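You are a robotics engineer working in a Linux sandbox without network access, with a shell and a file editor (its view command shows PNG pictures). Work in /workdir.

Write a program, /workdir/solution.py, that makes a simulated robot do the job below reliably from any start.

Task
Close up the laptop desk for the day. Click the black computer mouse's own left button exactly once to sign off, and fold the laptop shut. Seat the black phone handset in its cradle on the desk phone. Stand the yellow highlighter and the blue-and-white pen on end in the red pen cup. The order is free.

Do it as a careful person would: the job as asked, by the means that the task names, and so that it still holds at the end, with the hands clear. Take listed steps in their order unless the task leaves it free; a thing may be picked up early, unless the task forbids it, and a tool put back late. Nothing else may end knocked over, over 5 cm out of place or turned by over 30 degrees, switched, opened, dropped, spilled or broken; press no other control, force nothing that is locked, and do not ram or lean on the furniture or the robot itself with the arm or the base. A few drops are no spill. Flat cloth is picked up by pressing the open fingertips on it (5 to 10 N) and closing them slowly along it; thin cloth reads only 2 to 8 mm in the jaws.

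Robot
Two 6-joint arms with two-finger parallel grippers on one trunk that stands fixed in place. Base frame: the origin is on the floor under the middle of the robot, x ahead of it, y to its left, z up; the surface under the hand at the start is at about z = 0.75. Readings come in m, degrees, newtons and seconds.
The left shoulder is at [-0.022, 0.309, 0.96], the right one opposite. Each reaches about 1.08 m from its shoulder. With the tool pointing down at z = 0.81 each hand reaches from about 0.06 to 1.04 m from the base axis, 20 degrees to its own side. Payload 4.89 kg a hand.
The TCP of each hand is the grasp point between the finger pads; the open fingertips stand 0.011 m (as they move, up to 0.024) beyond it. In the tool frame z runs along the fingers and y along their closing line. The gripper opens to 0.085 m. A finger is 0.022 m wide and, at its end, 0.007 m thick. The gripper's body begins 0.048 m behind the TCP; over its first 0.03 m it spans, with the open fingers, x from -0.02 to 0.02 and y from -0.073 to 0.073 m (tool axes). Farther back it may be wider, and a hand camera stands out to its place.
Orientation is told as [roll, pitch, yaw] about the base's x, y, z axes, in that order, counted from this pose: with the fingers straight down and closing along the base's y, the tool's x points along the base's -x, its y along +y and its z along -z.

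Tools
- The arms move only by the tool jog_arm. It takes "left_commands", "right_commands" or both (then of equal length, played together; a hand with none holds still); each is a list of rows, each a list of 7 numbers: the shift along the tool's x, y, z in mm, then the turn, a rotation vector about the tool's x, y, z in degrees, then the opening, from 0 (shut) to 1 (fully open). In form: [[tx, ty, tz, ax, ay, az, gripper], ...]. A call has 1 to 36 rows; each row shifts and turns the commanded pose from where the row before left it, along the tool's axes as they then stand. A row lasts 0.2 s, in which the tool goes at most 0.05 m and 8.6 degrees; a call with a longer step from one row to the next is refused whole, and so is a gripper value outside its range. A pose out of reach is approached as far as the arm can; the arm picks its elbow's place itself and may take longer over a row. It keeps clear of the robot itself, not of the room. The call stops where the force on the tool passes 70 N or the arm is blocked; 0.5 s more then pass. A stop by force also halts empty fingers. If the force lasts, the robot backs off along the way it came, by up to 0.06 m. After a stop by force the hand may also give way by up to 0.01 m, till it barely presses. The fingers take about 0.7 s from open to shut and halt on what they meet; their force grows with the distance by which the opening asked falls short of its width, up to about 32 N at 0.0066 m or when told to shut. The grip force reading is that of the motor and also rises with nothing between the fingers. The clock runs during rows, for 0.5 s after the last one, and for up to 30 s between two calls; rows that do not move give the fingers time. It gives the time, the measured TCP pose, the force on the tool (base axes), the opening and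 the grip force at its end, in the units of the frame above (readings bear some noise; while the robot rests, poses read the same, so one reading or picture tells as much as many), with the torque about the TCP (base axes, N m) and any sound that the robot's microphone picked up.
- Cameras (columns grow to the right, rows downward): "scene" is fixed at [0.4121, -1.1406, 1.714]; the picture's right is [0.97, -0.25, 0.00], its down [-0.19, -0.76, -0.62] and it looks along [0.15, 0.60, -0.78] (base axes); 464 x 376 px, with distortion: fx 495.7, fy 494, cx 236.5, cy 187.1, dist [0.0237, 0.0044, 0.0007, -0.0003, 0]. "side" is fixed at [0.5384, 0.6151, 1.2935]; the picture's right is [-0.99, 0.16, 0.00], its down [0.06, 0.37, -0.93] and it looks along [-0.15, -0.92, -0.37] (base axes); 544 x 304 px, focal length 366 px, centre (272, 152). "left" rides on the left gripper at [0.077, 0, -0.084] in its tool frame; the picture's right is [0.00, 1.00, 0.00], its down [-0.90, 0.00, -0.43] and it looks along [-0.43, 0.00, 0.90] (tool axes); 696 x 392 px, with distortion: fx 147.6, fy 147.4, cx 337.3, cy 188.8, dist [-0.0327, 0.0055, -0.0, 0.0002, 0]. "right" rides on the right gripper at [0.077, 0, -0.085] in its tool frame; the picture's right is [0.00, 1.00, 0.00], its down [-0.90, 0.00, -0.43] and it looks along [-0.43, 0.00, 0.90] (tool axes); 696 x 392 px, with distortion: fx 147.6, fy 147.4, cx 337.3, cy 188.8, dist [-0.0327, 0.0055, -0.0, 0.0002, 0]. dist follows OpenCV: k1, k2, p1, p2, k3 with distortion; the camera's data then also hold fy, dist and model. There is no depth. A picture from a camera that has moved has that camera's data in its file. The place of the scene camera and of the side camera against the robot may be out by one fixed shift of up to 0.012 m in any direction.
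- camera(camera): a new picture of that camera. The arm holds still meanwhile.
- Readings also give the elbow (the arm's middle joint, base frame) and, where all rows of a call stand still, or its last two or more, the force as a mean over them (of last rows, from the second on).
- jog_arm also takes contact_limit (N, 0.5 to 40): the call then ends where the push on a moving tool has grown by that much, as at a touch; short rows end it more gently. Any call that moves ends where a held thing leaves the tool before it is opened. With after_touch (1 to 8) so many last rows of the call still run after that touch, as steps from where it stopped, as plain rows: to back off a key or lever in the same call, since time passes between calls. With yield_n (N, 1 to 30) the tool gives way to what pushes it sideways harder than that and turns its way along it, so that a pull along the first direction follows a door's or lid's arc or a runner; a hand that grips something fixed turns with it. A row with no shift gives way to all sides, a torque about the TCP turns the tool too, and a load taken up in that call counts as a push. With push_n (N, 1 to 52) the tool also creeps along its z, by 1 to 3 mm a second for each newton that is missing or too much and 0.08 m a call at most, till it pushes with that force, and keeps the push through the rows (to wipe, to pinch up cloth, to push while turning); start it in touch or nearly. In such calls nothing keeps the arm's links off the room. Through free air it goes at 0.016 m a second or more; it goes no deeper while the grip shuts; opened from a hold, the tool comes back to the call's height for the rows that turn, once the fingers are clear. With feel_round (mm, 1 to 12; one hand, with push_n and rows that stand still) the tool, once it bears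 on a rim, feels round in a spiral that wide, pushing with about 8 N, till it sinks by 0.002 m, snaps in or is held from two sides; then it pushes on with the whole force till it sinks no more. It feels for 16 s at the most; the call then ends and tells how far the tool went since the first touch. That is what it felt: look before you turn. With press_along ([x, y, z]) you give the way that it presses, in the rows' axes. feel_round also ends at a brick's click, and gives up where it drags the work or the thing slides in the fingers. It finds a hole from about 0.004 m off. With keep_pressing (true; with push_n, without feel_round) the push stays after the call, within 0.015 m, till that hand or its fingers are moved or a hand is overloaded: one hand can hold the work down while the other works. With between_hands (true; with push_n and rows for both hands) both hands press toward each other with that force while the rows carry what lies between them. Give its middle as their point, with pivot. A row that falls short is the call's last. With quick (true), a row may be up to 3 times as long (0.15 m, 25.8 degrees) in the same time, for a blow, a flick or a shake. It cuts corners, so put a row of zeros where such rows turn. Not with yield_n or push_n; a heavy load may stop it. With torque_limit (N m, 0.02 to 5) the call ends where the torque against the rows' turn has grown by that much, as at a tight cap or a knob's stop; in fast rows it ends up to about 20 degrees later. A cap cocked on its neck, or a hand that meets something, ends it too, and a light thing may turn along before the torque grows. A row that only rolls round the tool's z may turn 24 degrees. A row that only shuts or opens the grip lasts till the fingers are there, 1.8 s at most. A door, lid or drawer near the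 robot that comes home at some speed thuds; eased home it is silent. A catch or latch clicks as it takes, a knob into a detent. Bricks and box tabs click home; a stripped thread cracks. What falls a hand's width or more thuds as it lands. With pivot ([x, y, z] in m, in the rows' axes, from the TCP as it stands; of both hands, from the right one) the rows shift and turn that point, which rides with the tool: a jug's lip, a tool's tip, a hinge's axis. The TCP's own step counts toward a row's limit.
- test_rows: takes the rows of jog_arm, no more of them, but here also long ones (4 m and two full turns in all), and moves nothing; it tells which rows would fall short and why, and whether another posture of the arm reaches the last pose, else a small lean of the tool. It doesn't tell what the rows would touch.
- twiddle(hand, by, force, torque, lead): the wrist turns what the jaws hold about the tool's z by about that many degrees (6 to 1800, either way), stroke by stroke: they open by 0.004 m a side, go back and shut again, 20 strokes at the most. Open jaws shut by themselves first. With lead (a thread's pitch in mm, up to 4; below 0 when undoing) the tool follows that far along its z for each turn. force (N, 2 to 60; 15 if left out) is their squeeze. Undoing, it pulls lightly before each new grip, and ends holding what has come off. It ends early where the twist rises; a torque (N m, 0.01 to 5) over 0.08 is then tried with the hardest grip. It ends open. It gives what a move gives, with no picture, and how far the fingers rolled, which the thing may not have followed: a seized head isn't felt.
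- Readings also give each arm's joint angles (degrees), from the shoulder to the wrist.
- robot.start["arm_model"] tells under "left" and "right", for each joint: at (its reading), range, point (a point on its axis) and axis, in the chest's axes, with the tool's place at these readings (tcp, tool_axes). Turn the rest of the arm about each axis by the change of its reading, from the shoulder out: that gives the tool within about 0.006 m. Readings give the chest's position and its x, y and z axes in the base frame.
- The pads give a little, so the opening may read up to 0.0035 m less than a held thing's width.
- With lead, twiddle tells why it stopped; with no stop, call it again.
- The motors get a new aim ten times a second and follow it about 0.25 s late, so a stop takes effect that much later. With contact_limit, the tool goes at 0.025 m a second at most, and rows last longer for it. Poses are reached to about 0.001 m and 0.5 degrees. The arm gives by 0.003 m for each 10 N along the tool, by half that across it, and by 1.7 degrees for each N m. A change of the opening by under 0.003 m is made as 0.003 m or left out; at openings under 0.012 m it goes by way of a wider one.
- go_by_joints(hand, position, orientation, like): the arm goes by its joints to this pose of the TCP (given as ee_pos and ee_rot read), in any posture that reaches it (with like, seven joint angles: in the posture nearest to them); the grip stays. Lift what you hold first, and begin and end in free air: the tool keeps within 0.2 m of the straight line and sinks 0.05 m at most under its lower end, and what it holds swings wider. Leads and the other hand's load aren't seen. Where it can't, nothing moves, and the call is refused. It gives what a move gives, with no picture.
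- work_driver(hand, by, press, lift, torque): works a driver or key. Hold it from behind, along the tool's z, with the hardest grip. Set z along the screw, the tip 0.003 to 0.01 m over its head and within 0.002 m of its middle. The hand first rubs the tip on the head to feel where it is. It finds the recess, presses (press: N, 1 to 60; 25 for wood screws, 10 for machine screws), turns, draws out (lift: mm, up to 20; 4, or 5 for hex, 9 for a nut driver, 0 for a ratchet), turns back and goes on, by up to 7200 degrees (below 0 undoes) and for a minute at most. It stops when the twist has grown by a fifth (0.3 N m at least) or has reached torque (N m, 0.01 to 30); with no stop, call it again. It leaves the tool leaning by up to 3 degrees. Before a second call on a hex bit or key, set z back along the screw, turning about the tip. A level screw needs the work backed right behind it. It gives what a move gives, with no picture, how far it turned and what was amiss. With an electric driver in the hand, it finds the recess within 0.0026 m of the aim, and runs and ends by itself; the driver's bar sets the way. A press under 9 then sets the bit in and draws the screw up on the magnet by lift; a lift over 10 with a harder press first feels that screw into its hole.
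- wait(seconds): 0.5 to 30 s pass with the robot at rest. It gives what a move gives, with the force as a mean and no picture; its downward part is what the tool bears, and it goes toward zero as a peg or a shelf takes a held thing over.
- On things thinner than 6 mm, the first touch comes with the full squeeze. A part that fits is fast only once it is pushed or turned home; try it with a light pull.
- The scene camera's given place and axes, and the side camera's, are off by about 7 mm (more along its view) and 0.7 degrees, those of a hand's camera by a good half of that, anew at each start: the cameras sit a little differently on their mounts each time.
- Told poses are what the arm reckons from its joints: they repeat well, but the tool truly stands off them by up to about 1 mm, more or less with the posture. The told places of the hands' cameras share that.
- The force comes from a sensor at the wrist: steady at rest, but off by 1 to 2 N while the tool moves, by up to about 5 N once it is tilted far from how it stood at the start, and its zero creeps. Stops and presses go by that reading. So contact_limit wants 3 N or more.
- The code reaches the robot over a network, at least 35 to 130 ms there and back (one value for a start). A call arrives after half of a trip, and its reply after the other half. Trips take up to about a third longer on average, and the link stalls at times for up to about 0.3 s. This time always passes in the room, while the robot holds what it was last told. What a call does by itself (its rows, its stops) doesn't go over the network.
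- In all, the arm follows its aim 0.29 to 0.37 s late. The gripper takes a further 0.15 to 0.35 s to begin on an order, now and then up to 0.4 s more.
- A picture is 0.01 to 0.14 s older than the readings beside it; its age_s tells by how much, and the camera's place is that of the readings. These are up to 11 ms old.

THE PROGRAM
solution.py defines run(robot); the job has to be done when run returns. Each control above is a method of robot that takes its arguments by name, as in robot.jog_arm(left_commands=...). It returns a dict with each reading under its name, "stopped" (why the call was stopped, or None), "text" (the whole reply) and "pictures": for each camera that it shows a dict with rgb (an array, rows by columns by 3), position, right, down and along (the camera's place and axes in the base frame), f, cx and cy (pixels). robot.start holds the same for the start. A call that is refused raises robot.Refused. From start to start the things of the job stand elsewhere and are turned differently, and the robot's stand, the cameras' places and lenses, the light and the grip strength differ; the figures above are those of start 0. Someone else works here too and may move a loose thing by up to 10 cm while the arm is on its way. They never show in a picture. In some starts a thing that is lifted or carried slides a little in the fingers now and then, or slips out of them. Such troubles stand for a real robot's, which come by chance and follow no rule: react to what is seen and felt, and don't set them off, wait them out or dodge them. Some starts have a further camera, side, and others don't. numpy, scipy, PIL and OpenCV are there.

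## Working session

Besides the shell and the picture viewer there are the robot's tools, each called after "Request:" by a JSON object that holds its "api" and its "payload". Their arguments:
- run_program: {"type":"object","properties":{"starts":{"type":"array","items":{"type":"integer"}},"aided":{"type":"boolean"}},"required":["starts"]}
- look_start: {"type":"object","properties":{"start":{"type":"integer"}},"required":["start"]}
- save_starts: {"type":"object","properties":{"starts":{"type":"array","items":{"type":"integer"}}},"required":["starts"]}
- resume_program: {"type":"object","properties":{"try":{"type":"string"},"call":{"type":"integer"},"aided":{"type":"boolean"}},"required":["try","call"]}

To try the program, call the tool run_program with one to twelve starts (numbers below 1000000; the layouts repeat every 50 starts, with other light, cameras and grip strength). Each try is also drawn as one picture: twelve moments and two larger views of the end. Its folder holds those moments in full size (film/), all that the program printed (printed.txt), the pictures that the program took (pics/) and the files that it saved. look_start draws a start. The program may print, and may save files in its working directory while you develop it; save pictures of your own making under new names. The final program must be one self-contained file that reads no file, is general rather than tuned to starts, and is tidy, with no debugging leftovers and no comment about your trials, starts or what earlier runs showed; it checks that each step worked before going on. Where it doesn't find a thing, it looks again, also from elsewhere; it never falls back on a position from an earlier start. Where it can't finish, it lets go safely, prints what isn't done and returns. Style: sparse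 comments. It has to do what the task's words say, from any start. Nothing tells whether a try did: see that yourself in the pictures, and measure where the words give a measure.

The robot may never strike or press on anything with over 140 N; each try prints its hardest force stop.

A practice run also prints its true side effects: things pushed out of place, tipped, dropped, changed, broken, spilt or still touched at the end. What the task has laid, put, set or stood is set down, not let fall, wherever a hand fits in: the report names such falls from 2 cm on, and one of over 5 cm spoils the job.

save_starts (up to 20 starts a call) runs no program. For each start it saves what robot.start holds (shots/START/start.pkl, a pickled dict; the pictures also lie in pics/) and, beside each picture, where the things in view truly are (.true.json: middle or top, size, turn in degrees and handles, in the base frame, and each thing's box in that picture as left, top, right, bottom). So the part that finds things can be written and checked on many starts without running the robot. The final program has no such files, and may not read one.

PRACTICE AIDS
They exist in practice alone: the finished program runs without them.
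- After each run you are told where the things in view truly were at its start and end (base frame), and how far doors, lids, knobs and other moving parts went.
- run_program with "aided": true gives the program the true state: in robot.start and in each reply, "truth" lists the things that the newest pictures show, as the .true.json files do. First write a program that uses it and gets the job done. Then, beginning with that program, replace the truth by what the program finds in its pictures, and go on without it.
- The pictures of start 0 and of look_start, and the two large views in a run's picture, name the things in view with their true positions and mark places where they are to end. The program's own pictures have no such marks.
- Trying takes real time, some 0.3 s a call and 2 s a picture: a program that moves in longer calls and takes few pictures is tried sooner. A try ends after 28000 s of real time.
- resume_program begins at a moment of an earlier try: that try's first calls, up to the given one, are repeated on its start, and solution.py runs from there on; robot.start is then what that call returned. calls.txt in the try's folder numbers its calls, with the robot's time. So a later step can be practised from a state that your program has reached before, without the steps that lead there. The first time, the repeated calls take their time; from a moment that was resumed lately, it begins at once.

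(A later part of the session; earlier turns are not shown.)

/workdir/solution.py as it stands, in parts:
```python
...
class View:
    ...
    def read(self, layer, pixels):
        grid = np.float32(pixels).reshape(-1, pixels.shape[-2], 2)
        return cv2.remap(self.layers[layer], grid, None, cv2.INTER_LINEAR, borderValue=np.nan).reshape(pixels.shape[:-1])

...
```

```bash
cd /workdir && cat src/view.py src/vision.py && cat src/debug.py && cat build.sh
```

```text
# ---------------------------------------------------------------- pictures

def hand_parts(width):
    """Convex pieces that cover the gripper, in the tool's frame."""
    a, e = width / 2, fingertip(width)
    finger = [(0.011, a, e), (0.011, a + 0.008, e), (0.011, a + 0.013, e - 0.04), (0.011, a, e - 0.04)]
    links = [(0.013, a, e - 0.04), (0.013, a + 0.033, e - 0.05), (0.02, 0.005, -0.08), (0.013, 0.072, -0.084)]
    body = [(0.027, 0.028, -0.061), (0.027, -0.028, -0.061), (0.04, 0.04, -0.11), (0.04, -0.04, -0.11)]
    return [np.vstack([part * (x, y, 1) for x in (1, -1)]) for part in np.array([finger, links, body]) for y in (1, -1)]


class View:
    """A picture of the hand's camera, split into layers that read NaN where the gripper is in the way."""

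    def __init__(self, picture, tool, width, mount):
        axes = np.transpose([picture["right"], picture["down"], picture["along"]])
        self.told = pose(Rotation.from_matrix(axes).as_matrix(), picture["position"])
        self.tool, self.mount = tool, mount
        self.focal = np.array([picture["f"], picture.get("fy", picture["f"])])
        self.centre = np.array([picture["cx"], picture["cy"]])
        self.lens = picture.get("dist", np.zeros(5))
        rgb = picture["rgb"].astype(np.float32)
        self.shape = rgb.shape[:2]
        hidden = np.zeros(self.shape, np.uint8)
        for part in hand_parts(width):
            cv2.fillConvexPoly(hidden, cv2.convexHull(np.int32(self.project(apply(tool, part)))), 1)
        hidden = cv2.dilate(hidden, np.ones((5, 5))) > 0
        grey = rgb.mean(2)
        plain = ~hidden & (np.ptp(rgb, axis=2) < 0.2 * grey)
        rgb /= np.median(rgb[plain & (grey >= np.percentile(grey[plain], 80))], axis=0)
        rgb[hidden] = np.nan
        (r, g, b), light = rgb.transpose(2, 0, 1), rgb.mean(2)
        self.layers = {"log": np.log(light + 0.05), "dark": (0.78 - np.sqrt(light)) / 0.16, "pale": (light - 0.1) / 0.15,
                       "red": ((r - np.maximum(g, b)) / (r + 0.2) - 0.05) / 0.15,
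                       "yellow": ((np.minimum(r, g) - b) / (g + 0.3) - 0.08) / 0.15,
                       "blue": ((b - np.maximum(r, g)) / (b + 0.2) - 0.04) / 0.12}

    @property
    def camera(self):
        return self.told @ self.mount

    @property
    def origin(self):
        return self.camera[:3, 3]

    def ideal(self, points):
        local = apply(np.linalg.inv(self.camera), points)
        return local[..., :2] / np.maximum(local[..., 2:], 1e-4)

    def project(self, points):
        xy = self.ideal(points)
        square = np.minimum((xy ** 2).sum(-1, keepdims=True), 12)
        k1, k2, p1, p2, k3 = self.lens
        scale = 1 + square * (k1 + square * (k2 + square * k3)) + 2 * (xy @ (p2, p1))[..., None]
        return np.clip((xy * scale + square * (p2, p1)) * self.focal + self.centre, -4000, 4000)

    def read(self, layer, pixels):
        grid = np.float32(pixels).reshape(-1, pixels.shape[-2], 2)
        return cv2.remap(self.layers[layer], grid, None, cv2.INTER_LINEAR, borderValue=np.nan).reshape(pixels.shape[:-1])

    def sample(self, layer, points):
        return self.read(layer, self.project(points))

    def covered(self, points, margin):
        """The pixels behind a convex body, grown or shrunk by a margin."""
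        mask = np.zeros(self.shape, np.uint8)
        if abs(self.ideal(points)).max() < 20:
            cv2.fillPoly(mask, [np.int32(self.project(contour(points, self.ideal, 200)[0]) + 0.5)], 1)
        return (cv2.dilate if margin > 0 else cv2.erode)(mask, np.ones((2 * abs(margin) + 1,) * 2)) > 0


class Grid:
    """A level sheet of points."""

    def __init__(self, low, high, step):
        self.low, self.step = np.array(low), step
        self.xy = np.stack(np.meshgrid(*(np.arange(a, b, step) for a, b in zip(low, high))), -1)

    def at(self, z):
        return np.dstack([self.xy, np.full(self.xy.shape[:2], z)])

    def point(self, cell, z):
        return np.r_[self.low + self.step * np.asarray(cell), z]


def matches(views):
    """Spots on the desk that two views share, each as placed by either view."""
    grid, z = Grid((0.15, -0.95), (1.05, 0.25), 0.002), DESK + 0.015
    sheets = []
    for view in views:
        sheet = view.sample("log", grid.at(z))
        seen = np.isfinite(sheet) & (norm(grid.xy - view.origin[:2], axis=2) < 1.5 * (view.origin[2] - z))
        sheet = cv2.GaussianBlur(np.nan_to_num(sheet), (0, 0), 0.8)
        sheet = np.uint8(np.clip(128 + 110 * (sheet - cv2.GaussianBlur(sheet, (0, 0), 6)), 0, 255))
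        sheets.append((sheet, cv2.erode(np.uint8(seen), np.ones((17, 17)))))
    for i, j in combinations(range(len(views)), 2):
        (A, seen_a), (B, seen_b) = sheets[i], sheets[j]
        a = cv2.goodFeaturesToTrack(A, 120, 0.08, 6, mask=seen_a & seen_b, blockSize=7)
        if a is None:
            continue
        b = cv2.calcOpticalFlowPyrLK(A, B, a, None, winSize=(15, 15), maxLevel=2)[0]
        back = cv2.calcOpticalFlowPyrLK(B, A, b, None, winSize=(15, 15), maxLevel=2)[0]
        for p, q, r in zip(a[:, 0], b[:, 0], back[:, 0]):
            if norm(p - r) < 0.3 and norm(p - q) < 10:
                patches = cv2.getRectSubPix(A, (13, 13), p), cv2.getRectSubPix(B, (13, 13), q)
                if cv2.matchTemplate(*patches, cv2.TM_CCOEFF_NORMED)[0, 0] > 0.85:
                    yield (views[i].told, views[j].told), (apply(np.linalg.inv(views[i].camera), grid.point(p, z)),
                                                           apply(np.linalg.inv(views[j].camera), grid.point(q, z)))


def nudge(x):
    """A pose from a shift in mm and a turn in degrees."""
    return pose(Rotation.from_rotvec(x[3:], degrees=True).as_matrix(), np.divide(x[:3], 1000))


def find_mount(views):
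    """How the camera sits on the hand: the offset at which the rays to shared spots meet."""
    pairs = list(matches(views))
    if len(pairs) < 20:
        return np.eye(4)
    told, rays = (np.array(column) for column in zip(*pairs))
    rays /= norm(rays, axis=2, keepdims=True)

    def misses(x):
        cameras = told @ nudge(x)
        u, v = np.einsum("nkij,nkj->kni", cameras[..., :3, :3], rays)
        base = cameras[:, 1, :3, 3] - cameras[:, 0, :3, 3]
        gap = (np.cross(u, v) * base).sum(1) / np.hypot(norm(np.cross(base, u), axis=1), norm(np.cross(base, v), axis=1))
        return np.r_[gap / 0.0014, x[:3] / 4, x[3:] / 0.4]

    rough = least_squares(misses, np.zeros(6), loss="soft_l1", f_scale=3).x
    return nudge(least_squares(misses, rough, loss="cauchy").x)


# ---------------------------------------------------------------- finding things

SHIFT_X, SHIFT_Y, SHIFT_Z, TIP_X, TIP_Y, SPIN = np.eye(6)
ON_DESK = np.array([SHIFT_X, SHIFT_Y, SPIN])


def block(low, high, radius=0):
    """Points that span a box with rounded edges."""
    core = np.array(list(product(*zip(np.add(low, radius), np.subtract(high, radius)))), float)
    out = np.array([d / norm(d) for d in product((-1, 0, 1), repeat=3) if any(d)])
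    return (core[:, None] + radius * out).reshape(-1, 3) if radius else core


def rings(*sections):
    """Level ellipses, each given as height, half length and half width."""
    return np.array([level(a) * (rx, ry, 0) + z * UP for z, rx, ry in sections for a in range(0, 360, 15)])


def contour(points, flatten, count):
    """Even steps round the outline of a convex body, and the outward normals in the flattened picture."""
    ring = points[cv2.convexHull(np.float32(flatten(points)), returnPoints=False)[:, 0]]
    ring = np.vstack([ring, ring[:1]])
    run = np.r_[0, np.cumsum(norm(np.diff(flatten(ring), axis=0), axis=1))]
    ticks = (np.arange(count) + 0.5 + np.array([[0], [-0.1], [0.1]])) * run[-1] / count
    spots, before, after = np.stack([np.interp(ticks, run, column) for column in ring.T], -1)
    tangent = flatten(after) - flatten(before)
    return spots, tangent[:, ::-1] * (1, -1) / np.maximum(norm(tangent, axis=1, keepdims=True), 1e-9)


def evidence(inner, outer):
    """Positive where an outline parts a thing from its ground, negative where the thing is missing."""
    return np.clip(inner - outer, -1, 1) - np.clip(1 - inner, 0, 1)


def each_layer(parts):
    """A part is a convex body and the layers that it shows in."""
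    return [(points, layer) for points, *layers in parts for layer in layers]


def top_view(views, layer, grid, low, high):
    """A layer between two heights as seen from above; a dark thing has to be dark in every view."""
    levels = [grid.at(DESK + z) for z in np.linspace(low, high, 3 + int((high - low) / 0.04))[1:-1]]
    values = np.array([view.sample(layer, points) for view, points in product(views, levels)])
    if layer in ("dark", "off mat"):
        return np.fmin.reduce(values)
    weights = np.isfinite(values) / np.array([norm(points - view.origin, axis=2) ** 4 for view, points in product(views, levels)])
    total = weights.sum(0)
    return np.float32((weights * np.nan_to_num(values)).sum(0) / np.where(total > 0, total, np.nan))


def search(views, parts, grid, yaws):
    """Places of a thing on the desk, likeliest first, judged by its outline as seen from above."""
    total = np.zeros((len(yaws), *grid.xy.shape[:2]), np.float32)
    for points, layer in each_layer(parts):
        pad = int(norm(points[:, :2], axis=1).max() / grid.step) + 4
        sheet = np.pad(top_view(views, layer, grid, points[:, 2].min(), points[:, 2].max()), pad, constant_values=np.nan)
        shifts = np.lib.stride_tricks.sliding_window_view(sheet, total.shape[1:])
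        inset = min(1.5, np.ptp(points[:, :2], axis=0).min() / grid.step / 2)
        for score, yaw in zip(total, yaws):
            spots, normals = contour(points @ turn(UP, yaw).T, lambda p: p[:, :2], 24)
            inner, outer = (np.rint(spots[:, :2] / grid.step + d * normals).astype(int) + pad for d in (-inset, 2))
            score += np.nan_to_num(evidence(shifts[inner[:, 1], inner[:, 0]], shifts[outer[:, 1], outer[:, 0]])).mean(0)
    peaks = np.argwhere(total == maximum_filter(total, (5, 7, 7)))
    for k, row, column in peaks[np.argsort(-total[tuple(peaks.T)])]:
        yield placed(*grid.xy[row, column], DESK, yaws[k])


def profiles(views, parts, T, ticks):
    """What each view shows across the outline of each part, at these distances in pixels."""
    for view, (points, layer) in product(views, each_layer(parts)):
        points = apply(T, points)
        if abs(view.ideal(points)).max() < 6:
            size = norm(np.ptp(view.project(points), axis=0))
            spots, normals = contour(points, view.project, int(np.clip(size, 8, 120)))
            values = view.read(layer, view.project(spots)[:, None] + ticks[:, None] * normals[:, None])
            seen = np.isfinite(values[:, abs(ticks) < 2]).all(1)
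            if seen.any():
                yield view, spots[seen], normals[seen], values[seen]


def support(views, parts, T):
    """How well the pictures bear out a pose, from -0.3 to 1; a part that no view shows counts as 0."""
    scores = []
    for part in parts:
        found = [evidence(*values.T) for *_, values in profiles(views, [part], T, np.array([-1.5, 1.5]))]
        scores.append(sum(max(e.sum(), -0.3 * len(e)) for e in found) / (sum(map(len, found)) + 3))
    return np.mean(scores)


def fit(views, parts, T, moves=ON_DESK, reaches=(3, 2, 1.2, 0.7, 0.4)):
    """Moves a thing, in its own frame, till its outlines lie on the edges in the pictures."""
    steps = np.array(list(product((0, -0.33, 0.33, -0.67, 0.67, -1, 1), repeat=len(moves))))
    for reach in reaches:
        middle = int(12 * reach) + 8
        trials = [T @ nudge(move) @ np.linalg.inv(T) for move in moves]
        rates, gains = [], []
        for view, spots, normals, values in profiles(views, parts, T, np.arange(-middle - 4, middle + 5) / 4):
            shifts = view.project(np.array([apply(trial, spots) for trial in trials])) - view.project(spots)
            rates.append((shifts * normals).sum(2).T)
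            slope = np.nan_to_num((values[:, :-8] - values[:, 8:]) * np.clip(values[:, :-8], 0, 1))
            gains.append(slope / np.maximum(abs(slope).max(1, keepdims=True), 1))
        if not rates:
            break
        rates, gains = np.vstack(rates), np.vstack(gains)
        tries = reach * steps @ np.linalg.inv(np.linalg.cholesky(rates.T @ rates / len(rates) + 0.01 * np.eye(len(moves))))
        cells = np.clip(np.rint(4 * tries @ rates.T).astype(int) + middle, 0, 2 * middle)
        T = T @ nudge(tries[gains[np.arange(len(gains)), cells].sum(1).argmax()] @ moves)
    return T


# ======== debug harness (not part of the program)
import pickle, sys as _sys
np.set_printoptions(precision=1, suppress=True, linewidth=200)
LOG = open('log.txt', 'a', buffering=1); TRUTH = {}; _print = print; STATE = {'n': 0, 'time': 0}
def log(*a): LOG.write('%5.0f ' % STATE['time'] + ' '.join(map(str, a)) + '\n')
def print(*a): log('>>>', *a); _print(*a)
def true_frame(name):
    T = TRUTH
    try:
        if name == 'cup': return placed(*T['pen cup']['centre'][:2], DESK, 0)
        if name == 'mouse': t = T['computer mouse']; return placed(*t['centre'][:2], DESK, t['yaw'] + 90)
        if name == 'mat': t = T['mouse mat']; return placed(*t['centre'][:2], DESK, t['yaw'] + 90)
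        if name == 'laptop': t = T['laptop lid']; return placed(t['pivot'][0] - .109, t['centre'][1], DESK, 0)
        if name == 'phone': t = T['phone cradle']; return placed(*t['top'][:2], DESK, t['yaw'] + 90)
        if name == 'handset': t = T['phone handset']; return placed(*t['centre'][:2], DESK, t['yaw'] + 90)
        if name == 'highlighter': t = T[name]; return placed(*(np.array(t['centre']) - .004 * level(t['yaw'] + 180))[:2], DESK, t['yaw'] + 180)
        if name == 'pen': t = T[name]; return placed(*t['centre'][:2], DESK, t['yaw'] - 90)
    except KeyError: return None
def error(name, F):
    G = true_frame(name)
    if G is None: return F[:2, 3].round(3).tolist(), round(bearing(F[:3, 0]))
    sym = {'cup': 1, 'mouse': 180, 'handset': 180, 'mat': 180}.get(name, 360); D = np.linalg.inv(G) @ F
    return np.r_[D[:2, 3] * 1000, (bearing(D[:3, 0]) + sym / 2) % sym - sym / 2]
def after(cls, name, hook):
    f = getattr(cls, name)
    def g(s, *a, **k):
        r = f(s, *a, **k); hook(s, r, *a, **k); return r
    setattr(cls, name, g)
def callers():
    f, out = _sys._getframe(1), []
    while f:
        if f.f_code.co_name in ('tour', 'confirm', 'glimpse', 'in_cup', 'in_cradle'): out.append(f.f_code.co_name)
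        if f.f_code.co_name in ('find', 'confirm', 'in_cup'): out.append((f.f_locals.get('thing') or f.f_locals.get('stick')).name)
        f = f.f_back
    return ' '.join(out)
_init = Job.__init__
def init(s, robot):
    _init(s, robot); s.arm.job = s
    def take(r):
        STATE['time'] = r.get('time', STATE['time'])
        for t in r.get('truth') or []:
            o = TRUTH.get(t['name']); c = lambda t: np.array(t.get('centre', t.get('top')))
            mine = s.held and t['name'].endswith(s.held.name)
            if o is not None and norm(c(o) - c(t)) > 0.0025 and t['name'] != 'laptop lid' and not mine and 'cap' not in t['name'] and ' key' not in t['name']:
                log('  moved', t['name'], c(o).tolist(), '->', c(t).tolist(), o.get('yaw'), t.get('yaw'), t.get('tilt'), 'tcp', r.get('right_ee_pos'))
            TRUTH[t['name']] = t
    def held(r):
        t = TRUTH.get({'handset': 'phone handset'}.get(s.held.name, s.held.name)) if s.held else None
        if not t: return ''
        R = Rotation.from_euler('xyz', r['right_ee_rot'], degrees=True).as_matrix() @ pointing(0)
        out = 'in hand %s tilt %s' % ((np.subtract(t['centre'], r['right_ee_pos']) @ R) * 1000, t['tilt'])
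        P = true_frame('phone')
        if s.held is HANDSET and P is not None and norm(np.subtract(t['centre'], P[:3, 3])[:2]) < .08:
            out += ' | uvz %s yaw %s q %s' % (apply(np.linalg.inv(P), t['centre']) * 1000 - (0, 0, 87), (t['yaw'] + 140 + 90) % 180 - 90, r['right_joint angles'][3])
        return out
    take(robot.start)
    jog, camera = robot.jog_arm, robot.camera
    def jog_arm(**a):
        r = jog(**a); take(r)
        if r['stopped'] and ('contact_limit' not in a or 'left the' in r['stopped']): log('  STOP', r['stopped'][:80], r.get('right_ee_pos'))
        if 'contact_limit' in a: log('   feel', a['contact_limit'], ('touch' if 'changed by as much' in r['stopped'] else r['stopped'][:90]) if r['stopped'] else 'free', r['right_ee_pos'], r['right_ft_force'], r['right_width'], held(r))
        elif s.held is HANDSET and len(s.arm.load): log('     carry', r['right_ee_pos'], held(r))
        if r.get('heard'): log('  HEARD', r['heard'])
        return r
    def cam(**a):
        r = camera(**a); take(r); p = dict(r['pictures']['right']); p.pop('rgb'); STATE['n'] += 1
        p.update(pose=s.arm.pose, width=s.arm.width, truth=dict(TRUTH), tag=callers(), mount=s.desk.mount)
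        pickle.dump(p, open('%02d_%s.pkl' % (STATE['n'], p['tag'].replace(' ', '_')), 'wb'))
        return r
    robot.jog_arm, robot.camera = jog_arm, cam
Job.__init__ = init
after(Desk, 'sightings', lambda s, r, th, views, near=None: log(' see', th.name, 'pic', STATE['n'], len(views), 'views look', [l is r[0].look for l in th.looks].index(True), 'margin %.2f/%.2f' % (r[0].margin, r[1].margin if len(r) > 1 else -9), error(th.name, r[0].frame)))
after(Desk, 'note', lambda s, r, th, *a: th is LAPTOP and log(' lid', s.lid_angle, TRUTH.get('laptop lid', {}).get('now')))
after(Desk, 'in_cup', lambda s, r, st: log(' in_cup', st.name, r, 'pic', STATE['n'], TRUTH.get(st.name, {}).get('tilt')))
after(Desk, 'in_cradle', lambda s, r: log(' in_cradle', r, 'pic', STATE['n'], {k: TRUTH.get('phone handset', {}).get(k) for k in ('centre', 'tilt')}))
after(Job, 'pick', lambda s, r, st, T, g: log(' picked', st.name, 'width', r.width, 'end', r.end, 'axis tilt %.0f' % np.degrees(np.arccos(min(1, abs(r.tool[2, 2])))), (r.tool[:3, 3] - g.tool[:3, 3]) * 1000))
#!/bin/sh
# build.sh [harness ...]: the clean program, plus optional debug harness files from src/
cd /workdir; cat src/core.py src/view.py src/vision.py src/desk.py src/job.py > solution.py
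for h in "$@"; do cat src/$h.py >> solution.py; done
```

```bash
cd /workdir && cat tools/mockrun.py && cat src/fake_eye.py | head -60; ls tools exp runs
```

```text
"""plans the whole job kinematically with the true places: mockrun.py N.. (N>=100: random cup/handset)"""
import sys,os,time; sys.path.insert(0,'/workdir/tools'); sys.path.insert(0,'/workdir'); os.chdir('/workdir')
from mock import *; import solution as S
from solution import *
def true_frames(n):
    T=full(n%40); F={}
    t=T['phone cradle']; F[PHONE]=placed(*t['top'][:2],DESK,t['yaw']+90); d=np.r_[F[PHONE][:2,3]-(.839,-.854),0]
    for th,(x,y,a) in {LAPTOP:(.784,-.56,0),MAT:(.38,-.56,0),MOUSE:(.39,-.6,30),HIGHLIGHTER:None or (0,0,0),PEN:(0,0,0)}.items(): F[th]=placed(x+d[0],y+d[1],DESK,a)
    t=T['highlighter']; F[HIGHLIGHTER]=placed(*(np.array(t['centre'])-.004*level(t['yaw']+180))[:2],DESK,t['yaw']+180)
    t=T['pen']; F[PEN]=placed(*t['centre'][:2],DESK,t['yaw']-90)
    t=T['phone handset']; F[HANDSET]=placed(*t['centre'][:2],DESK,t['yaw']+90); F[CUP]=placed(*T['pen cup']['centre'][:2],DESK,0)
    look={k:k.looks[0] for k in F}
    if n>=100:
        rng=np.random.default_rng(n); mode=n//100
        def ok(th,Tn,lk):
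            obs=furniture(F[PHONE])+[s for k in F if k is not th for s in k.solids(F[k]@look[k].rest)]
            P=apply(Tn,np.vstack([p[0] for p in lk.parts]))
            if th is not CUP: P=np.vstack([P,(P+P.mean(0))/2,[P.mean(0)]])
            return min(s.distance(P).min() for s in obs)>.012 and P[:,0].min()>.24+d[0]
        def shake(th,r,lk=None,spin=180):
            for _ in range(500):
                Tn=shifted(F[th]@placed(0,0,0,rng.uniform(-spin,spin)),r*np.sqrt(rng.uniform(.1,1))*level(rng.uniform(0,360)))
                if ok(th,Tn,lk or look[th]): F[th]=Tn; look[th]=lk or look[th]; return
        if mode==1: shake(HANDSET,.04); shake(CUP,.04)
        if mode==2: shake(HANDSET,.1); shake(CUP,.1); shake(HIGHLIGHTER,.1,spin=30); shake(PEN,.1,spin=30); shake(MOUSE,.1,spin=30)
        if mode==4:
            s=rng.uniform(.2,.9); F[HANDSET]=shifted(F[HANDSET],s*(F[PHONE]-F[HANDSET])[:3,3]); keep=F[HANDSET]; shake(HANDSET,.1,HANDSET.looks[1+(n%4==0)])
            if F[HANDSET] is keep: shake(HANDSET,.2,HANDSET.looks[1])
            for st in (HIGHLIGHTER,PEN): F[st]=shifted(F[st],rng.uniform(.2,.9)*(F[CUP]-F[st])[:3,3]); shake(st,.13)
        if mode==3: shake(HANDSET,.1,HANDSET.looks[1+(n%4==0)]); shake(HIGHLIGHTER,.05); shake(PEN,.05)
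    return F,look
def run_one(n):
    m=Mock(n%40); m.Refused=KeyboardInterrupt; F,look=true_frames(n); log=[]; state={'lid':75,'cup':set(),'cradle':False}
    J=Job(m); D=J.desk; A=J.arm
    D.look=lambda:None; S.find_mount=lambda v:np.eye(4); D.confirm=lambda t:None; D.glimpse=lambda t:D[t]
    D.sightings=lambda th,views,near=None:[Sighting(.3,F[th],look[th])]
    S.support=lambda v,p,T:-abs(np.degrees(np.arctan2(T[0,2],T[2,2]))-state['lid'])
    def survey():
        D.tour()
        for th in (PHONE,LAPTOP,MAT,MOUSE,CUP,HANDSET,HIGHLIGHTER,PEN): D.note(th,D.sightings(th,0)[0],0)
    D.survey=survey
    def in_cup(st): D.find(CUP); return st in state['cup']
    D.in_cup=in_cup
    def in_cradle(): D.close_views(apply(F[PHONE],(0,0,.09)),[(-20,50,.27)]); return state['cradle']
    D.in_cradle=in_cradle
    def expect(st,spot):
        G=state['put']; look[st]=st.looks[0]; F[st]=placed(*spot,bearing(G[:3,0 if st is HANDSET else 2])); Desk.expect(D,st,spot)
    D.expect=expect
    def lower(depth,limit,step=.001):
        A.move(shifted(A.pose,-{.012:.0065,.03:.02,.015:.015,.017:.015}.get(depth,0)*UP)); return True
    A.lower=lower
    def grip(o):
        A.opening=min(o,.085); A.jog([[0]*6])
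        if o==0: A.reply['right_width']=m.r['right_width']=A.load_width
    A.grip=grip
    j=m.jog_arm
    def jog(**k):
        w=m.r['right_width']; r=j(**k)
        if k.get('after_touch'): r=dict(r,heard='click')
        if k.get('contact_limit')==40 and state['lid']: state['lid']=0; log.append('lid y%.2f t%.0f x%.0f'%(A.pose[1,3]-F[LAPTOP][1,3],np.degrees(np.arccos(-A.pose[2,2])),np.sign(A.pose[2,0])))
        if J.held and len(A.load): r['right_width']=m.r['right_width']=w
        return r
    m.jog_arm=jog
    def wrap(name,after):
        f=getattr(J,name)
        def g(*a): r=f(*a); after(r,*a); return r
        setattr(J,name,g)
    wrap('pick',lambda r,st,T,g:state.update(g=r))
    wrap('set_down',lambda r,p:(state.update(put=p@np.linalg.inv(state['g'].tool)),log.append('PUT %s'%state['put'][:2,3].round(2))))
    wrap('lower_into_cradle',lambda r,g:(state.update(cradle=True),log.append('hs tilt %.0f sc %.3f'%(np.degrees(np.arccos(min(1,-g.tool[2,2]))),J.cradle_way(g)[0]))))
    wrap('hover_over_cup',lambda r,st,g:(state['cup'].add(st),log.append('%s t%.0f e%d d%.0f'%(st.name[:3],np.degrees(np.arcsin(abs(g.tool[2,2]))),g.end,r[1]*1000)+' tool%.0f'%np.degrees(np.arccos(-r[0][2,2])))))
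    S.print=lambda *a:'first' in str(a) or log.append(' '.join(map(str,a))); S.ATTEMPTS=2
    t=time.time(); w=[F[k][:2,3].round(2).tolist()+[round(bearing(F[k][:3,0]))] for k in (HANDSET,HIGHLIGHTER,PEN)]; J.run(); print(n,w if 'Not' in log[-1] else '','rows',m.rows,'cpu %.0f'%(time.time()-t),'|',' | '.join(log),flush=True)
    return F
if __name__=='__main__':
    for a in sys.argv[1:]:
        for n in (range(int(a.split('-')[0]),int(a.split('-')[1])+1) if '-' in a else [int(a)]): run_one(n)


import pickle
LOG=open('log.txt','a',buffering=1)
def print(*a): LOG.write(' '.join(map(str,a))+'\n')
class Eye:
    def __init__(s, robot, arm):
        s.robot, s.arm, s.T, s.n = robot, arm, {}, 0
        s.take(robot.start)
        for k in ('jog_arm', 'camera'):
            s.wrap(k)
    def wrap(s, k):
        f = getattr(s.robot, k)
        def g(**a):
            r = f(**a); s.take(r)
            if r['stopped'] and ('contact_limit' not in a or 'left the' in r['stopped']): print('  STOP', r['stopped'][:70], r.get('right_ee_pos'), r.get('time'))
            if r.get('heard'): print('  HEARD', r['heard'], r.get('time'))
            return r
        setattr(s.robot, k, g)
    def take(s, r):
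        for t in r.get('truth') or []:
            o = s.T.get(t['name']); c = lambda t: np.array(t.get('centre', t.get('top')))
            if o is not None and norm(c(o) - c(t)) > 0.004 and t['name'] != 'laptop lid' and not len(s.arm.load) and s.arm.opening > 0 and 'cap' not in t['name']:
                print('  moved', t['name'], c(o), '->', c(t), o.get('yaw'), t.get('yaw'), t.get('tilt'), 'tcp', r.get('right_ee_pos'), r.get('time'))
            s.T[t['name']] = t
    def look(s, tag):
        r = s.robot.camera(camera='right'); p = dict(r['pictures']['right'])
        p.update(pose=s.arm.pose, width=s.arm.width, truth=dict(s.T), tag=tag); p.pop('rgb'); s.n += 1
        pickle.dump(p, open('%02d_%s.pkl' % (s.n, tag.replace(' ', '_')), 'wb'))
        print('look', s.n, tag)
        return p
    def calibrate(s): pass
    def room(s): return s.phone() @ placed(-0.185, -0.141, 0, 0)
    def phone(s): t = s.T['phone cradle']; return placed(*t['top'][:2], DESK, t['yaw'] + 90)
    def laptop(s): t = s.T['laptop lid']; return placed(t['pivot'][0] - 0.109, t['centre'][1], DESK, 0), t['now']
    def mouse(s):
        l, r = (np.array(s.T['computer mouse %s key' % k]['centre']) for k in ('left', 'right'))
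        t = s.T.get('computer mouse'); yaw = t['yaw'] + 90 if t else 30
        c = t['centre'] if t else (l + r) / 2 - 0.0258 * level(yaw)
        return placed(c[0], c[1], 0.753, yaw)
    def cup(s): return np.array(s.T['pen cup']['centre'])
    def stick(s, k):
        t = s.T[{'handset': 'phone handset'}.get(k.name, k.name)]
        if k is HANDSET:
            if t['tilt'] > 10: raise Setback('handset lies %s' % t)
            return placed(*t['centre'], t['yaw'] + 90)
        head = level(t['yaw'] + 180) if k is HIGHLIGHTER else level(t['yaw'] - 90)
        return pose(np.c_[UP, np.cross(head, UP), head], np.array(t['centre']) - head * (0.004 if k is HIGHLIGHTER else 0))
exp:
carve.py
cw.py
cw2.py
cw3.py
e1.py
e10.py
e2.py
e3.py
e36.py
e4.py
e5.py
hl.py
lib.py

runs:
003_start0
004_start0
005_start0
006_start0
007_start0
008_start0
008_start1
008_start2
009_start11
009_start12
009_start13
009_start3
009_start4
009_start5
009_start6
009_start7
009_start8
009_start9
010_start0
010_start4
010_start6
010_start8
011_start16
011_start36
011_start4
012_start4
013_start0
014_start0

tools:
ba.py
dims.py
dtest.py
dtest2.py
geo.py
mock.py
mockrun.py
mont.py
runs.py
tab.py
vt.py
vtest.py
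```

```bash
cd /workdir && ./build.sh debug && python -c "import ast;ast.parse(open('solution.py').read())"
```

```text
(no output)
```

Request:
{"api": "run_program", "payload": {"starts": [4,36,0,8], "aided": true}}

```text
start 4: the program ran to its end; ended at 409 s after 231 calls; force stops 0; side effects: none; picture: runs/015_start4/film.png
truly, at the start (base frame, m): computer mouse left key middle [0.407, -0.527, 0.784], slid to -0.0 (shut 0.0, open 0.002); phone handset middle [0.526, -0.447, 0.825], turned -127.0 degrees; phone cradle top [0.839, -0.803, 0.762], turned -140.0 degrees; laptop lid middle [0.866, -0.51, 0.879], turned to 75.0 degrees (shut 0.0, open 125.0); highlighter middle [0.364, -0.319, 0.758], turned 178.0 degrees; pen cup middle [0.343, -0.221, 0.803], turned -95.0 degrees; pen middle [0.36, -0.01, 0.755], turned -180.0 degrees; computer mouse right key middle [0.418, -0.547, 0.784], slid to -0.0 (shut 0.0, open 0.002); computer mouse middle [0.39, -0.55, 0.771], turned -60.0 degrees; laser copier power key middle [0.556, -0.775, 0.988], slid to -0.0 (shut 0.0, open 0.003); mouse mat middle [0.385, -0.51, 0.751], turned -80.0 degrees; highlighter cap middle [0.333, -0.318, 0.758], turned 178.0 degrees; task lamp head middle [0.713, -0.625, 1.356], turned to -0.0 degrees (shut -30.0, open 40.0)
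truly, at the end (base frame, m): computer mouse left key middle [0.407, -0.527, 0.784], slid to -0.0 (shut 0.0, open 0.002); phone handset middle [0.836, -0.803, 0.837], turned -141.0 degrees; phone cradle top [0.839, -0.803, 0.762], turned -140.0 degrees; laptop lid middle [0.785, -0.51, 0.775], turned to -0.0 degrees (shut 0.0, open 125.0); highlighter middle [0.348, -0.233, 0.799], turned -62.0 degrees; pen cup middle [0.343, -0.223, 0.803], turned -97.0 degrees; pen middle [0.335, -0.196, 0.824], turned 168.0 degrees; highlighter cap middle [0.348, -0.233, 0.768], turned -62.0 degrees; keyboard right ctrl key middle [0.543, -0.18, 0.767], slid to -0.0 (shut 0.0, open 0.003); keyboard right alt key middle [0.533, -0.148, 0.767], slid to -0.0 (shut 0.0, open 0.003); keyboard left key middle [0.554, -0.216, 0.767], slid to -0.0 (shut 0.0, open 0.003); keyboard down key middle [0.56, -0.235, 0.767], slid to -0.0 (shut 0.0, open 0.003); keyboard right key middle [0.565, -0.253, 0.767], slid to -0.0 (shut 0.0, open 0.003); mouse mat middle [0.385, -0.51, 0.751], turned -80.0 degrees; keyboard right shift key middle [0.563, -0.176, 0.768], slid to -0.0 (shut 0.0, open 0.003); keyboard slash key middle [0.555, -0.15, 0.768], slid to -0.0 (shut 0.0, open 0.003)
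truly, parts that move: computer mouse left key slides from 0 (shut) to 2 (open) mm: -0 at the start, -0 to -0 on the way, -0 at the end; laptop lid turns from 0 (shut) to 125 (open) degrees: 75 at the start, -0 to 75 on the way, -0 at the end; computer mouse right key slides from 0 (shut) to 2 (open) mm: -0 at the start, -0 to -0 on the way, -0 at the end; laser copier power key slides from 0 (shut) to 3 (open) mm: -0 at the start, -0 to -0 on the way, -0 at the end; task lamp head turns from -30 (shut) to 40 (open) degrees: -0 at the start, -0 to -0 on the way, -0 at the end; desk stapler arm turns from 0 (shut) to 8 (open) degrees: -0 at the start, -0 to -0 on the way, -0 at the end; laser copier scan key slides from 0 (shut) to 3 (open) mm: -0 at the start, -0 to -0 on the way, -0 at the end; copier toner door turns from 0 (shut) to 90 (open) degrees: 0 at the start, 0 to 0 on the way, -0 at the end
All done.

start 36: the program ran to its end; ended at 339 s after 189 calls; force stops 0; side effects: none; picture: runs/015_start36/film.png
truly, at the start (base frame, m): computer mouse left key middle [0.507, -0.577, 0.784], slid to -0.0 (shut 0.0, open 0.002); phone handset middle [0.649, -0.728, 0.825], turned 57.0 degrees; phone cradle top [0.939, -0.853, 0.762], turned -140.0 degrees; laptop lid middle [0.966, -0.56, 0.879], turned to 75.0 degrees (shut 0.0, open 125.0); highlighter middle [0.464, -0.369, 0.758], turned 178.0 degrees; pen cup middle [0.418, -0.294, 0.803], turned -174.0 degrees; pen middle [0.46, -0.06, 0.755], turned -180.0 degrees; computer mouse right key middle [0.518, -0.597, 0.784], slid to -0.0 (shut 0.0, open 0.002); keyboard ctrl key middle [0.576, -0.012, 0.767], slid to -0.0 (shut 0.0, open 0.003); keyboard alt key middle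 [0.586, -0.043, 0.767], slid to -0.0 (shut 0.0, open 0.003); keyboard shift key middle [0.597, -0.007, 0.768], slid to -0.0 (shut 0.0, open 0.003); keyboard z key middle [0.605, -0.037, 0.768], slid to -0.0 (shut 0.0, open 0.003); computer mouse middle [0.49, -0.6, 0.771], turned -60.0 degrees; keyboard caps key middle [0.615, 0.002, 0.769], slid to -0.0 (shut 0.0, open 0.003); keyboard x key middle [0.611, -0.055, 0.768], slid to -0.0 (shut 0.0, open 0.003); keyboard a key middle [0.623, -0.023, 0.769], slid to -0.0 (shut 0.0, open 0.003)
truly, at the end (base frame, m): computer mouse left key middle [0.507, -0.577, 0.784], slid to -0.0 (shut 0.0, open 0.002); phone handset middle [0.938, -0.856, 0.837], turned 38.0 degrees; phone cradle top [0.939, -0.853, 0.762], turned -140.0 degrees; laptop lid middle [0.885, -0.56, 0.775], turned to -0.0 degrees (shut 0.0, open 125.0); highlighter middle [0.421, -0.277, 0.799], turned 76.0 degrees; pen cup middle [0.418, -0.293, 0.803], turned -174.0 degrees; pen middle [0.422, -0.321, 0.824], turned 13.0 degrees; highlighter cap middle [0.419, -0.285, 0.77], turned 76.0 degrees; mouse mat middle [0.485, -0.56, 0.751], turned -80.0 degrees; keyboard right ctrl key middle [0.643, -0.23, 0.767], slid to -0.0 (shut 0.0, open 0.003); keyboard left key middle [0.654, -0.266, 0.767], slid to -0.0 (shut 0.0, open 0.003); keyboard right alt key middle [0.633, -0.198, 0.767], slid to -0.0 (shut 0.0, open 0.003); keyboard down key middle [0.66, -0.285, 0.767], slid to -0.0 (shut 0.0, open 0.003); keyboard right key middle [0.665, -0.303, 0.767], slid to -0.0 (shut 0.0, open 0.003); computer mouse middle [0.49, -0.6, 0.771], turned -60.0 degrees; computer mouse right key middle [0.518, -0.597, 0.784], slid to -0.0 (shut 0.0, open 0.002)
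truly, parts that move: computer mouse left key slides from 0 (shut) to 2 (open) mm: -0 at the start, -0 to -0 on the way, -0 at the end; laptop lid turns from 0 (shut) to 125 (open) degrees: 75 at the start, -0 to 75 on the way, -0 at the end; computer mouse right key slides from 0 (shut) to 2 (open) mm: -0 at the start, -0 to -0 on the way, -0 at the end; keyboard ctrl key slides from 0 (shut) to 3 (open) mm: -0 at the start, -0 to -0 on the way, -0 at the end; keyboard alt key slides from 0 (shut) to 3 (open) mm: -0 at the start, -0 to -0 on the way, -0 at the end; keyboard shift key slides from 0 (shut) to 3 (open) mm: -0 at the start, -0 to -0 on the way, -0 at the end; keyboard z key slides from 0 (shut) to 3 (open) mm: -0 at the start, -0 to -0 on the way, -0 at the end; keyboard caps key slides from 0 (shut) to 3 (open) mm: -0 at the start, -0 to -0 on the way, -0 at the end
Setback: it slipped out of the fingers
Setback: the handset does not stand in its cradle
All done.

start 0: the program ran to its end; ended at 878 s after 510 calls; force stops 0; side effects: none; picture: runs/015_start0/film.png
truly, at the start (base frame, m): computer mouse left key middle [0.407, -0.578, 0.784], slid to -0.0 (shut 0.0, open 0.002); phone handset middle [0.585, -0.681, 0.825], turned -25.0 degrees; phone cradle top [0.839, -0.854, 0.762], turned -140.0 degrees; laptop lid middle [0.866, -0.56, 0.879], turned to 75.0 degrees (shut 0.0, open 125.0); highlighter middle [0.363, -0.369, 0.758], turned 178.0 degrees; pen cup middle [0.282, -0.17, 0.803], turned 121.0 degrees; pen middle [0.36, -0.06, 0.755], turned 180.0 degrees; laser copier power key middle [0.556, -0.825, 0.988], slid to -0.0 (shut 0.0, open 0.003); task lamp head middle [0.712, -0.675, 1.356], turned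 to -0.0 degrees (shut -30.0, open 40.0); computer mouse right key middle [0.418, -0.597, 0.784], slid to -0.0 (shut 0.0, open 0.002); computer mouse middle [0.39, -0.6, 0.771], turned -60.0 degrees; keyboard alt key middle [0.486, -0.044, 0.767], slid to -0.0 (shut 0.0, open 0.003); keyboard z key middle [0.505, -0.037, 0.768], slid to -0.0 (shut 0.0, open 0.003); keyboard x key middle [0.511, -0.055, 0.768], slid to -0.0 (shut 0.0, open 0.003); keyboard ctrl key middle [0.476, -0.012, 0.767], slid to -0.0 (shut 0.0, open 0.003); keyboard c key middle [0.517, -0.073, 0.768], slid to -0.0 (shut 0.0, open 0.003)
truly, at the end (base frame, m): computer mouse left key middle [0.407, -0.578, 0.784], slid to -0.0 (shut 0.0, open 0.002); phone handset middle [0.837, -0.855, 0.837], turned 40.0 degrees; phone cradle top [0.839, -0.854, 0.762], turned -140.0 degrees; laptop lid middle [0.785, -0.56, 0.775], turned to -0.0 degrees (shut 0.0, open 125.0); highlighter middle [0.286, -0.172, 0.799], turned -135.0 degrees; pen cup middle [0.282, -0.17, 0.803], turned 121.0 degrees; pen middle [0.364, -0.056, 0.755], turned 175.0 degrees; keyboard ctrl key middle [0.476, -0.012, 0.767], slid to -0.0 (shut 0.0, open 0.003); keyboard alt key middle [0.486, -0.044, 0.767], slid to -0.0 (shut 0.0, open 0.003); keyboard shift key middle [0.497, -0.008, 0.768], slid to -0.0 (shut 0.0, open 0.003); keyboard z key middle [0.505, -0.037, 0.768], slid to -0.0 (shut 0.0, open 0.003); keyboard caps key middle [0.515, 0.002, 0.769], slid to -0.0 (shut 0.0, open 0.003); keyboard x key middle [0.511, -0.055, 0.768], slid to -0.0 (shut 0.0, open 0.003); keyboard a key middle [0.523, -0.023, 0.769], slid to -0.0 (shut 0.0, open 0.003); keyboard c key middle [0.517, -0.073, 0.768], slid to -0.0 (shut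 0.0, open 0.003); keyboard s key middle [0.528, -0.042, 0.769], slid to -0.0 (shut 0.0, open 0.003)
truly, parts that move: computer mouse left key slides from 0 (shut) to 2 (open) mm: -0 at the start, -0 to -0 on the way, -0 at the end; laptop lid turns from 0 (shut) to 125 (open) degrees: 75 at the start, -0 to 75.3 on the way, -0 at the end; laser copier power key slides from 0 (shut) to 3 (open) mm: -0 at the start, -0 to -0 on the way, -0 at the end; task lamp head turns from -30 (shut) to 40 (open) degrees: -0 at the start, -0 to -0 on the way, -0 at the end; computer mouse right key slides from 0 (shut) to 2 (open) mm: -0 at the start, -0 to -0 on the way, -0 at the end; keyboard alt key slides from 0 (shut) to 3 (open) mm: -0 at the start, -0 to -0 on the way, -0 at the end; keyboard z key slides from 0 (shut) to 3 (open) mm: -0 at the start, -0 to -0 on the way, -0 at the end; keyboard x key slides from 0 (shut) to 3 (open) mm: -0 at the start, -0 to -0 on the way, -0 at the end
Setback: the mouse has moved
Setback: it slipped out of the fingers
Setback: the pen met something in the cup
Setback: the pen met something in the cup
Setback: the pen met something in the cup
Setback: the pen met something in the cup
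Setback: the pen met something in the cup
Setback: the pen met something in the cup
Setback: the pen met something in the cup
Setback: the pen met something in the cup
Not done: stand the pen in the cup

start 8: the program ran to its end; ended at 317 s after 173 calls; force stops 0; side effects: none; picture: runs/015_start8/film.png
truly, at the start (base frame, m): computer mouse left key middle [0.457, -0.577, 0.784], slid to -0.0 (shut 0.0, open 0.002); phone handset middle [0.645, -0.57, 0.825], turned -21.0 degrees; phone cradle top [0.889, -0.853, 0.762], turned -140.0 degrees; laptop lid middle [0.916, -0.56, 0.879], turned to 75.0 degrees (shut 0.0, open 125.0); highlighter middle [0.414, -0.369, 0.758], turned 178.0 degrees; pen cup middle [0.347, -0.285, 0.803], turned -85.0 degrees; pen middle [0.41, -0.06, 0.755], turned -180.0 degrees; keyboard alt key middle [0.536, -0.043, 0.767], slid to -0.0 (shut 0.0, open 0.003); keyboard ctrl key middle [0.526, -0.012, 0.767], slid to -0.0 (shut 0.0, open 0.003); keyboard z key middle [0.555, -0.037, 0.768], slid to -0.0 (shut 0.0, open 0.003); keyboard shift key middle [0.547, -0.007, 0.768], slid to -0.0 (shut 0.0, open 0.003); keyboard x key middle [0.561, -0.055, 0.768], slid to -0.0 (shut 0.0, open 0.003); keyboard c key middle [0.567, -0.073, 0.768], slid to -0.0 (shut 0.0, open 0.003); keyboard space key middle [0.56, -0.121, 0.767], slid to -0.0 (shut 0.0, open 0.003); keyboard v key middle [0.572, -0.091, 0.768], slid to -0.0 (shut 0.0, open 0.003); keyboard a key middle [0.573, -0.023, 0.769], slid to -0.0 (shut 0.0, open 0.003)
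truly, at the end (base frame, m): computer mouse left key middle [0.457, -0.577, 0.784], slid to -0.0 (shut 0.0, open 0.002); phone handset middle [0.886, -0.853, 0.837], turned 40.0 degrees; phone cradle top [0.889, -0.853, 0.762], turned -140.0 degrees; laptop lid middle [0.835, -0.56, 0.775], turned to -0.0 degrees (shut 0.0, open 125.0); highlighter middle [0.347, -0.301, 0.799], turned -89.0 degrees; pen cup middle [0.347, -0.285, 0.803], turned -85.0 degrees; pen middle [0.339, -0.258, 0.824], turned -162.0 degrees; highlighter cap middle [0.347, -0.292, 0.77], turned -89.0 degrees; mouse mat middle [0.435, -0.56, 0.751], turned -80.0 degrees; keyboard right ctrl key middle [0.593, -0.23, 0.767], slid to -0.0 (shut 0.0, open 0.003); keyboard right alt key middle [0.583, -0.198, 0.767], slid to -0.0 (shut 0.0, open 0.003); keyboard left key middle [0.604, -0.266, 0.767], slid to -0.0 (shut 0.0, open 0.003); keyboard down key middle [0.61, -0.285, 0.767], slid to -0.0 (shut 0.0, open 0.003); computer mouse middle [0.44, -0.6, 0.771], turned -60.0 degrees; keyboard right key middle [0.615, -0.303, 0.767], slid to -0.0 (shut 0.0, open 0.003); computer mouse right key middle [0.468, -0.597, 0.784], slid to -0.0 (shut 0.0, open 0.002)
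truly, parts that move: computer mouse left key slides from 0 (shut) to 2 (open) mm: -0 at the start, -0 to -0 on the way, -0 at the end; laptop lid turns from 0 (shut) to 125 (open) degrees: 75 at the start, -0 to 75 on the way, -0 at the end; keyboard alt key slides from 0 (shut) to 3 (open) mm: -0 at the start, -0 to -0 on the way, -0 at the end; keyboard ctrl key slides from 0 (shut) to 3 (open) mm: -0 at the start, -0 to -0 on the way, -0 at the end; keyboard z key slides from 0 (shut) to 3 (open) mm: -0 at the start, -0 to -0 on the way, -0 at the end; keyboard shift key slides from 0 (shut) to 3 (open) mm: -0 at the start, -0 to -0 on the way, -0 at the end; keyboard x key slides from 0 (shut) to 3 (open) mm: -0 at the start, -0 to -0 on the way, -0 at the end; keyboard c key slides from 0 (shut) to 3 (open) mm: -0 at the start, -0 to -0 on the way, -0 at the end
All done.
```

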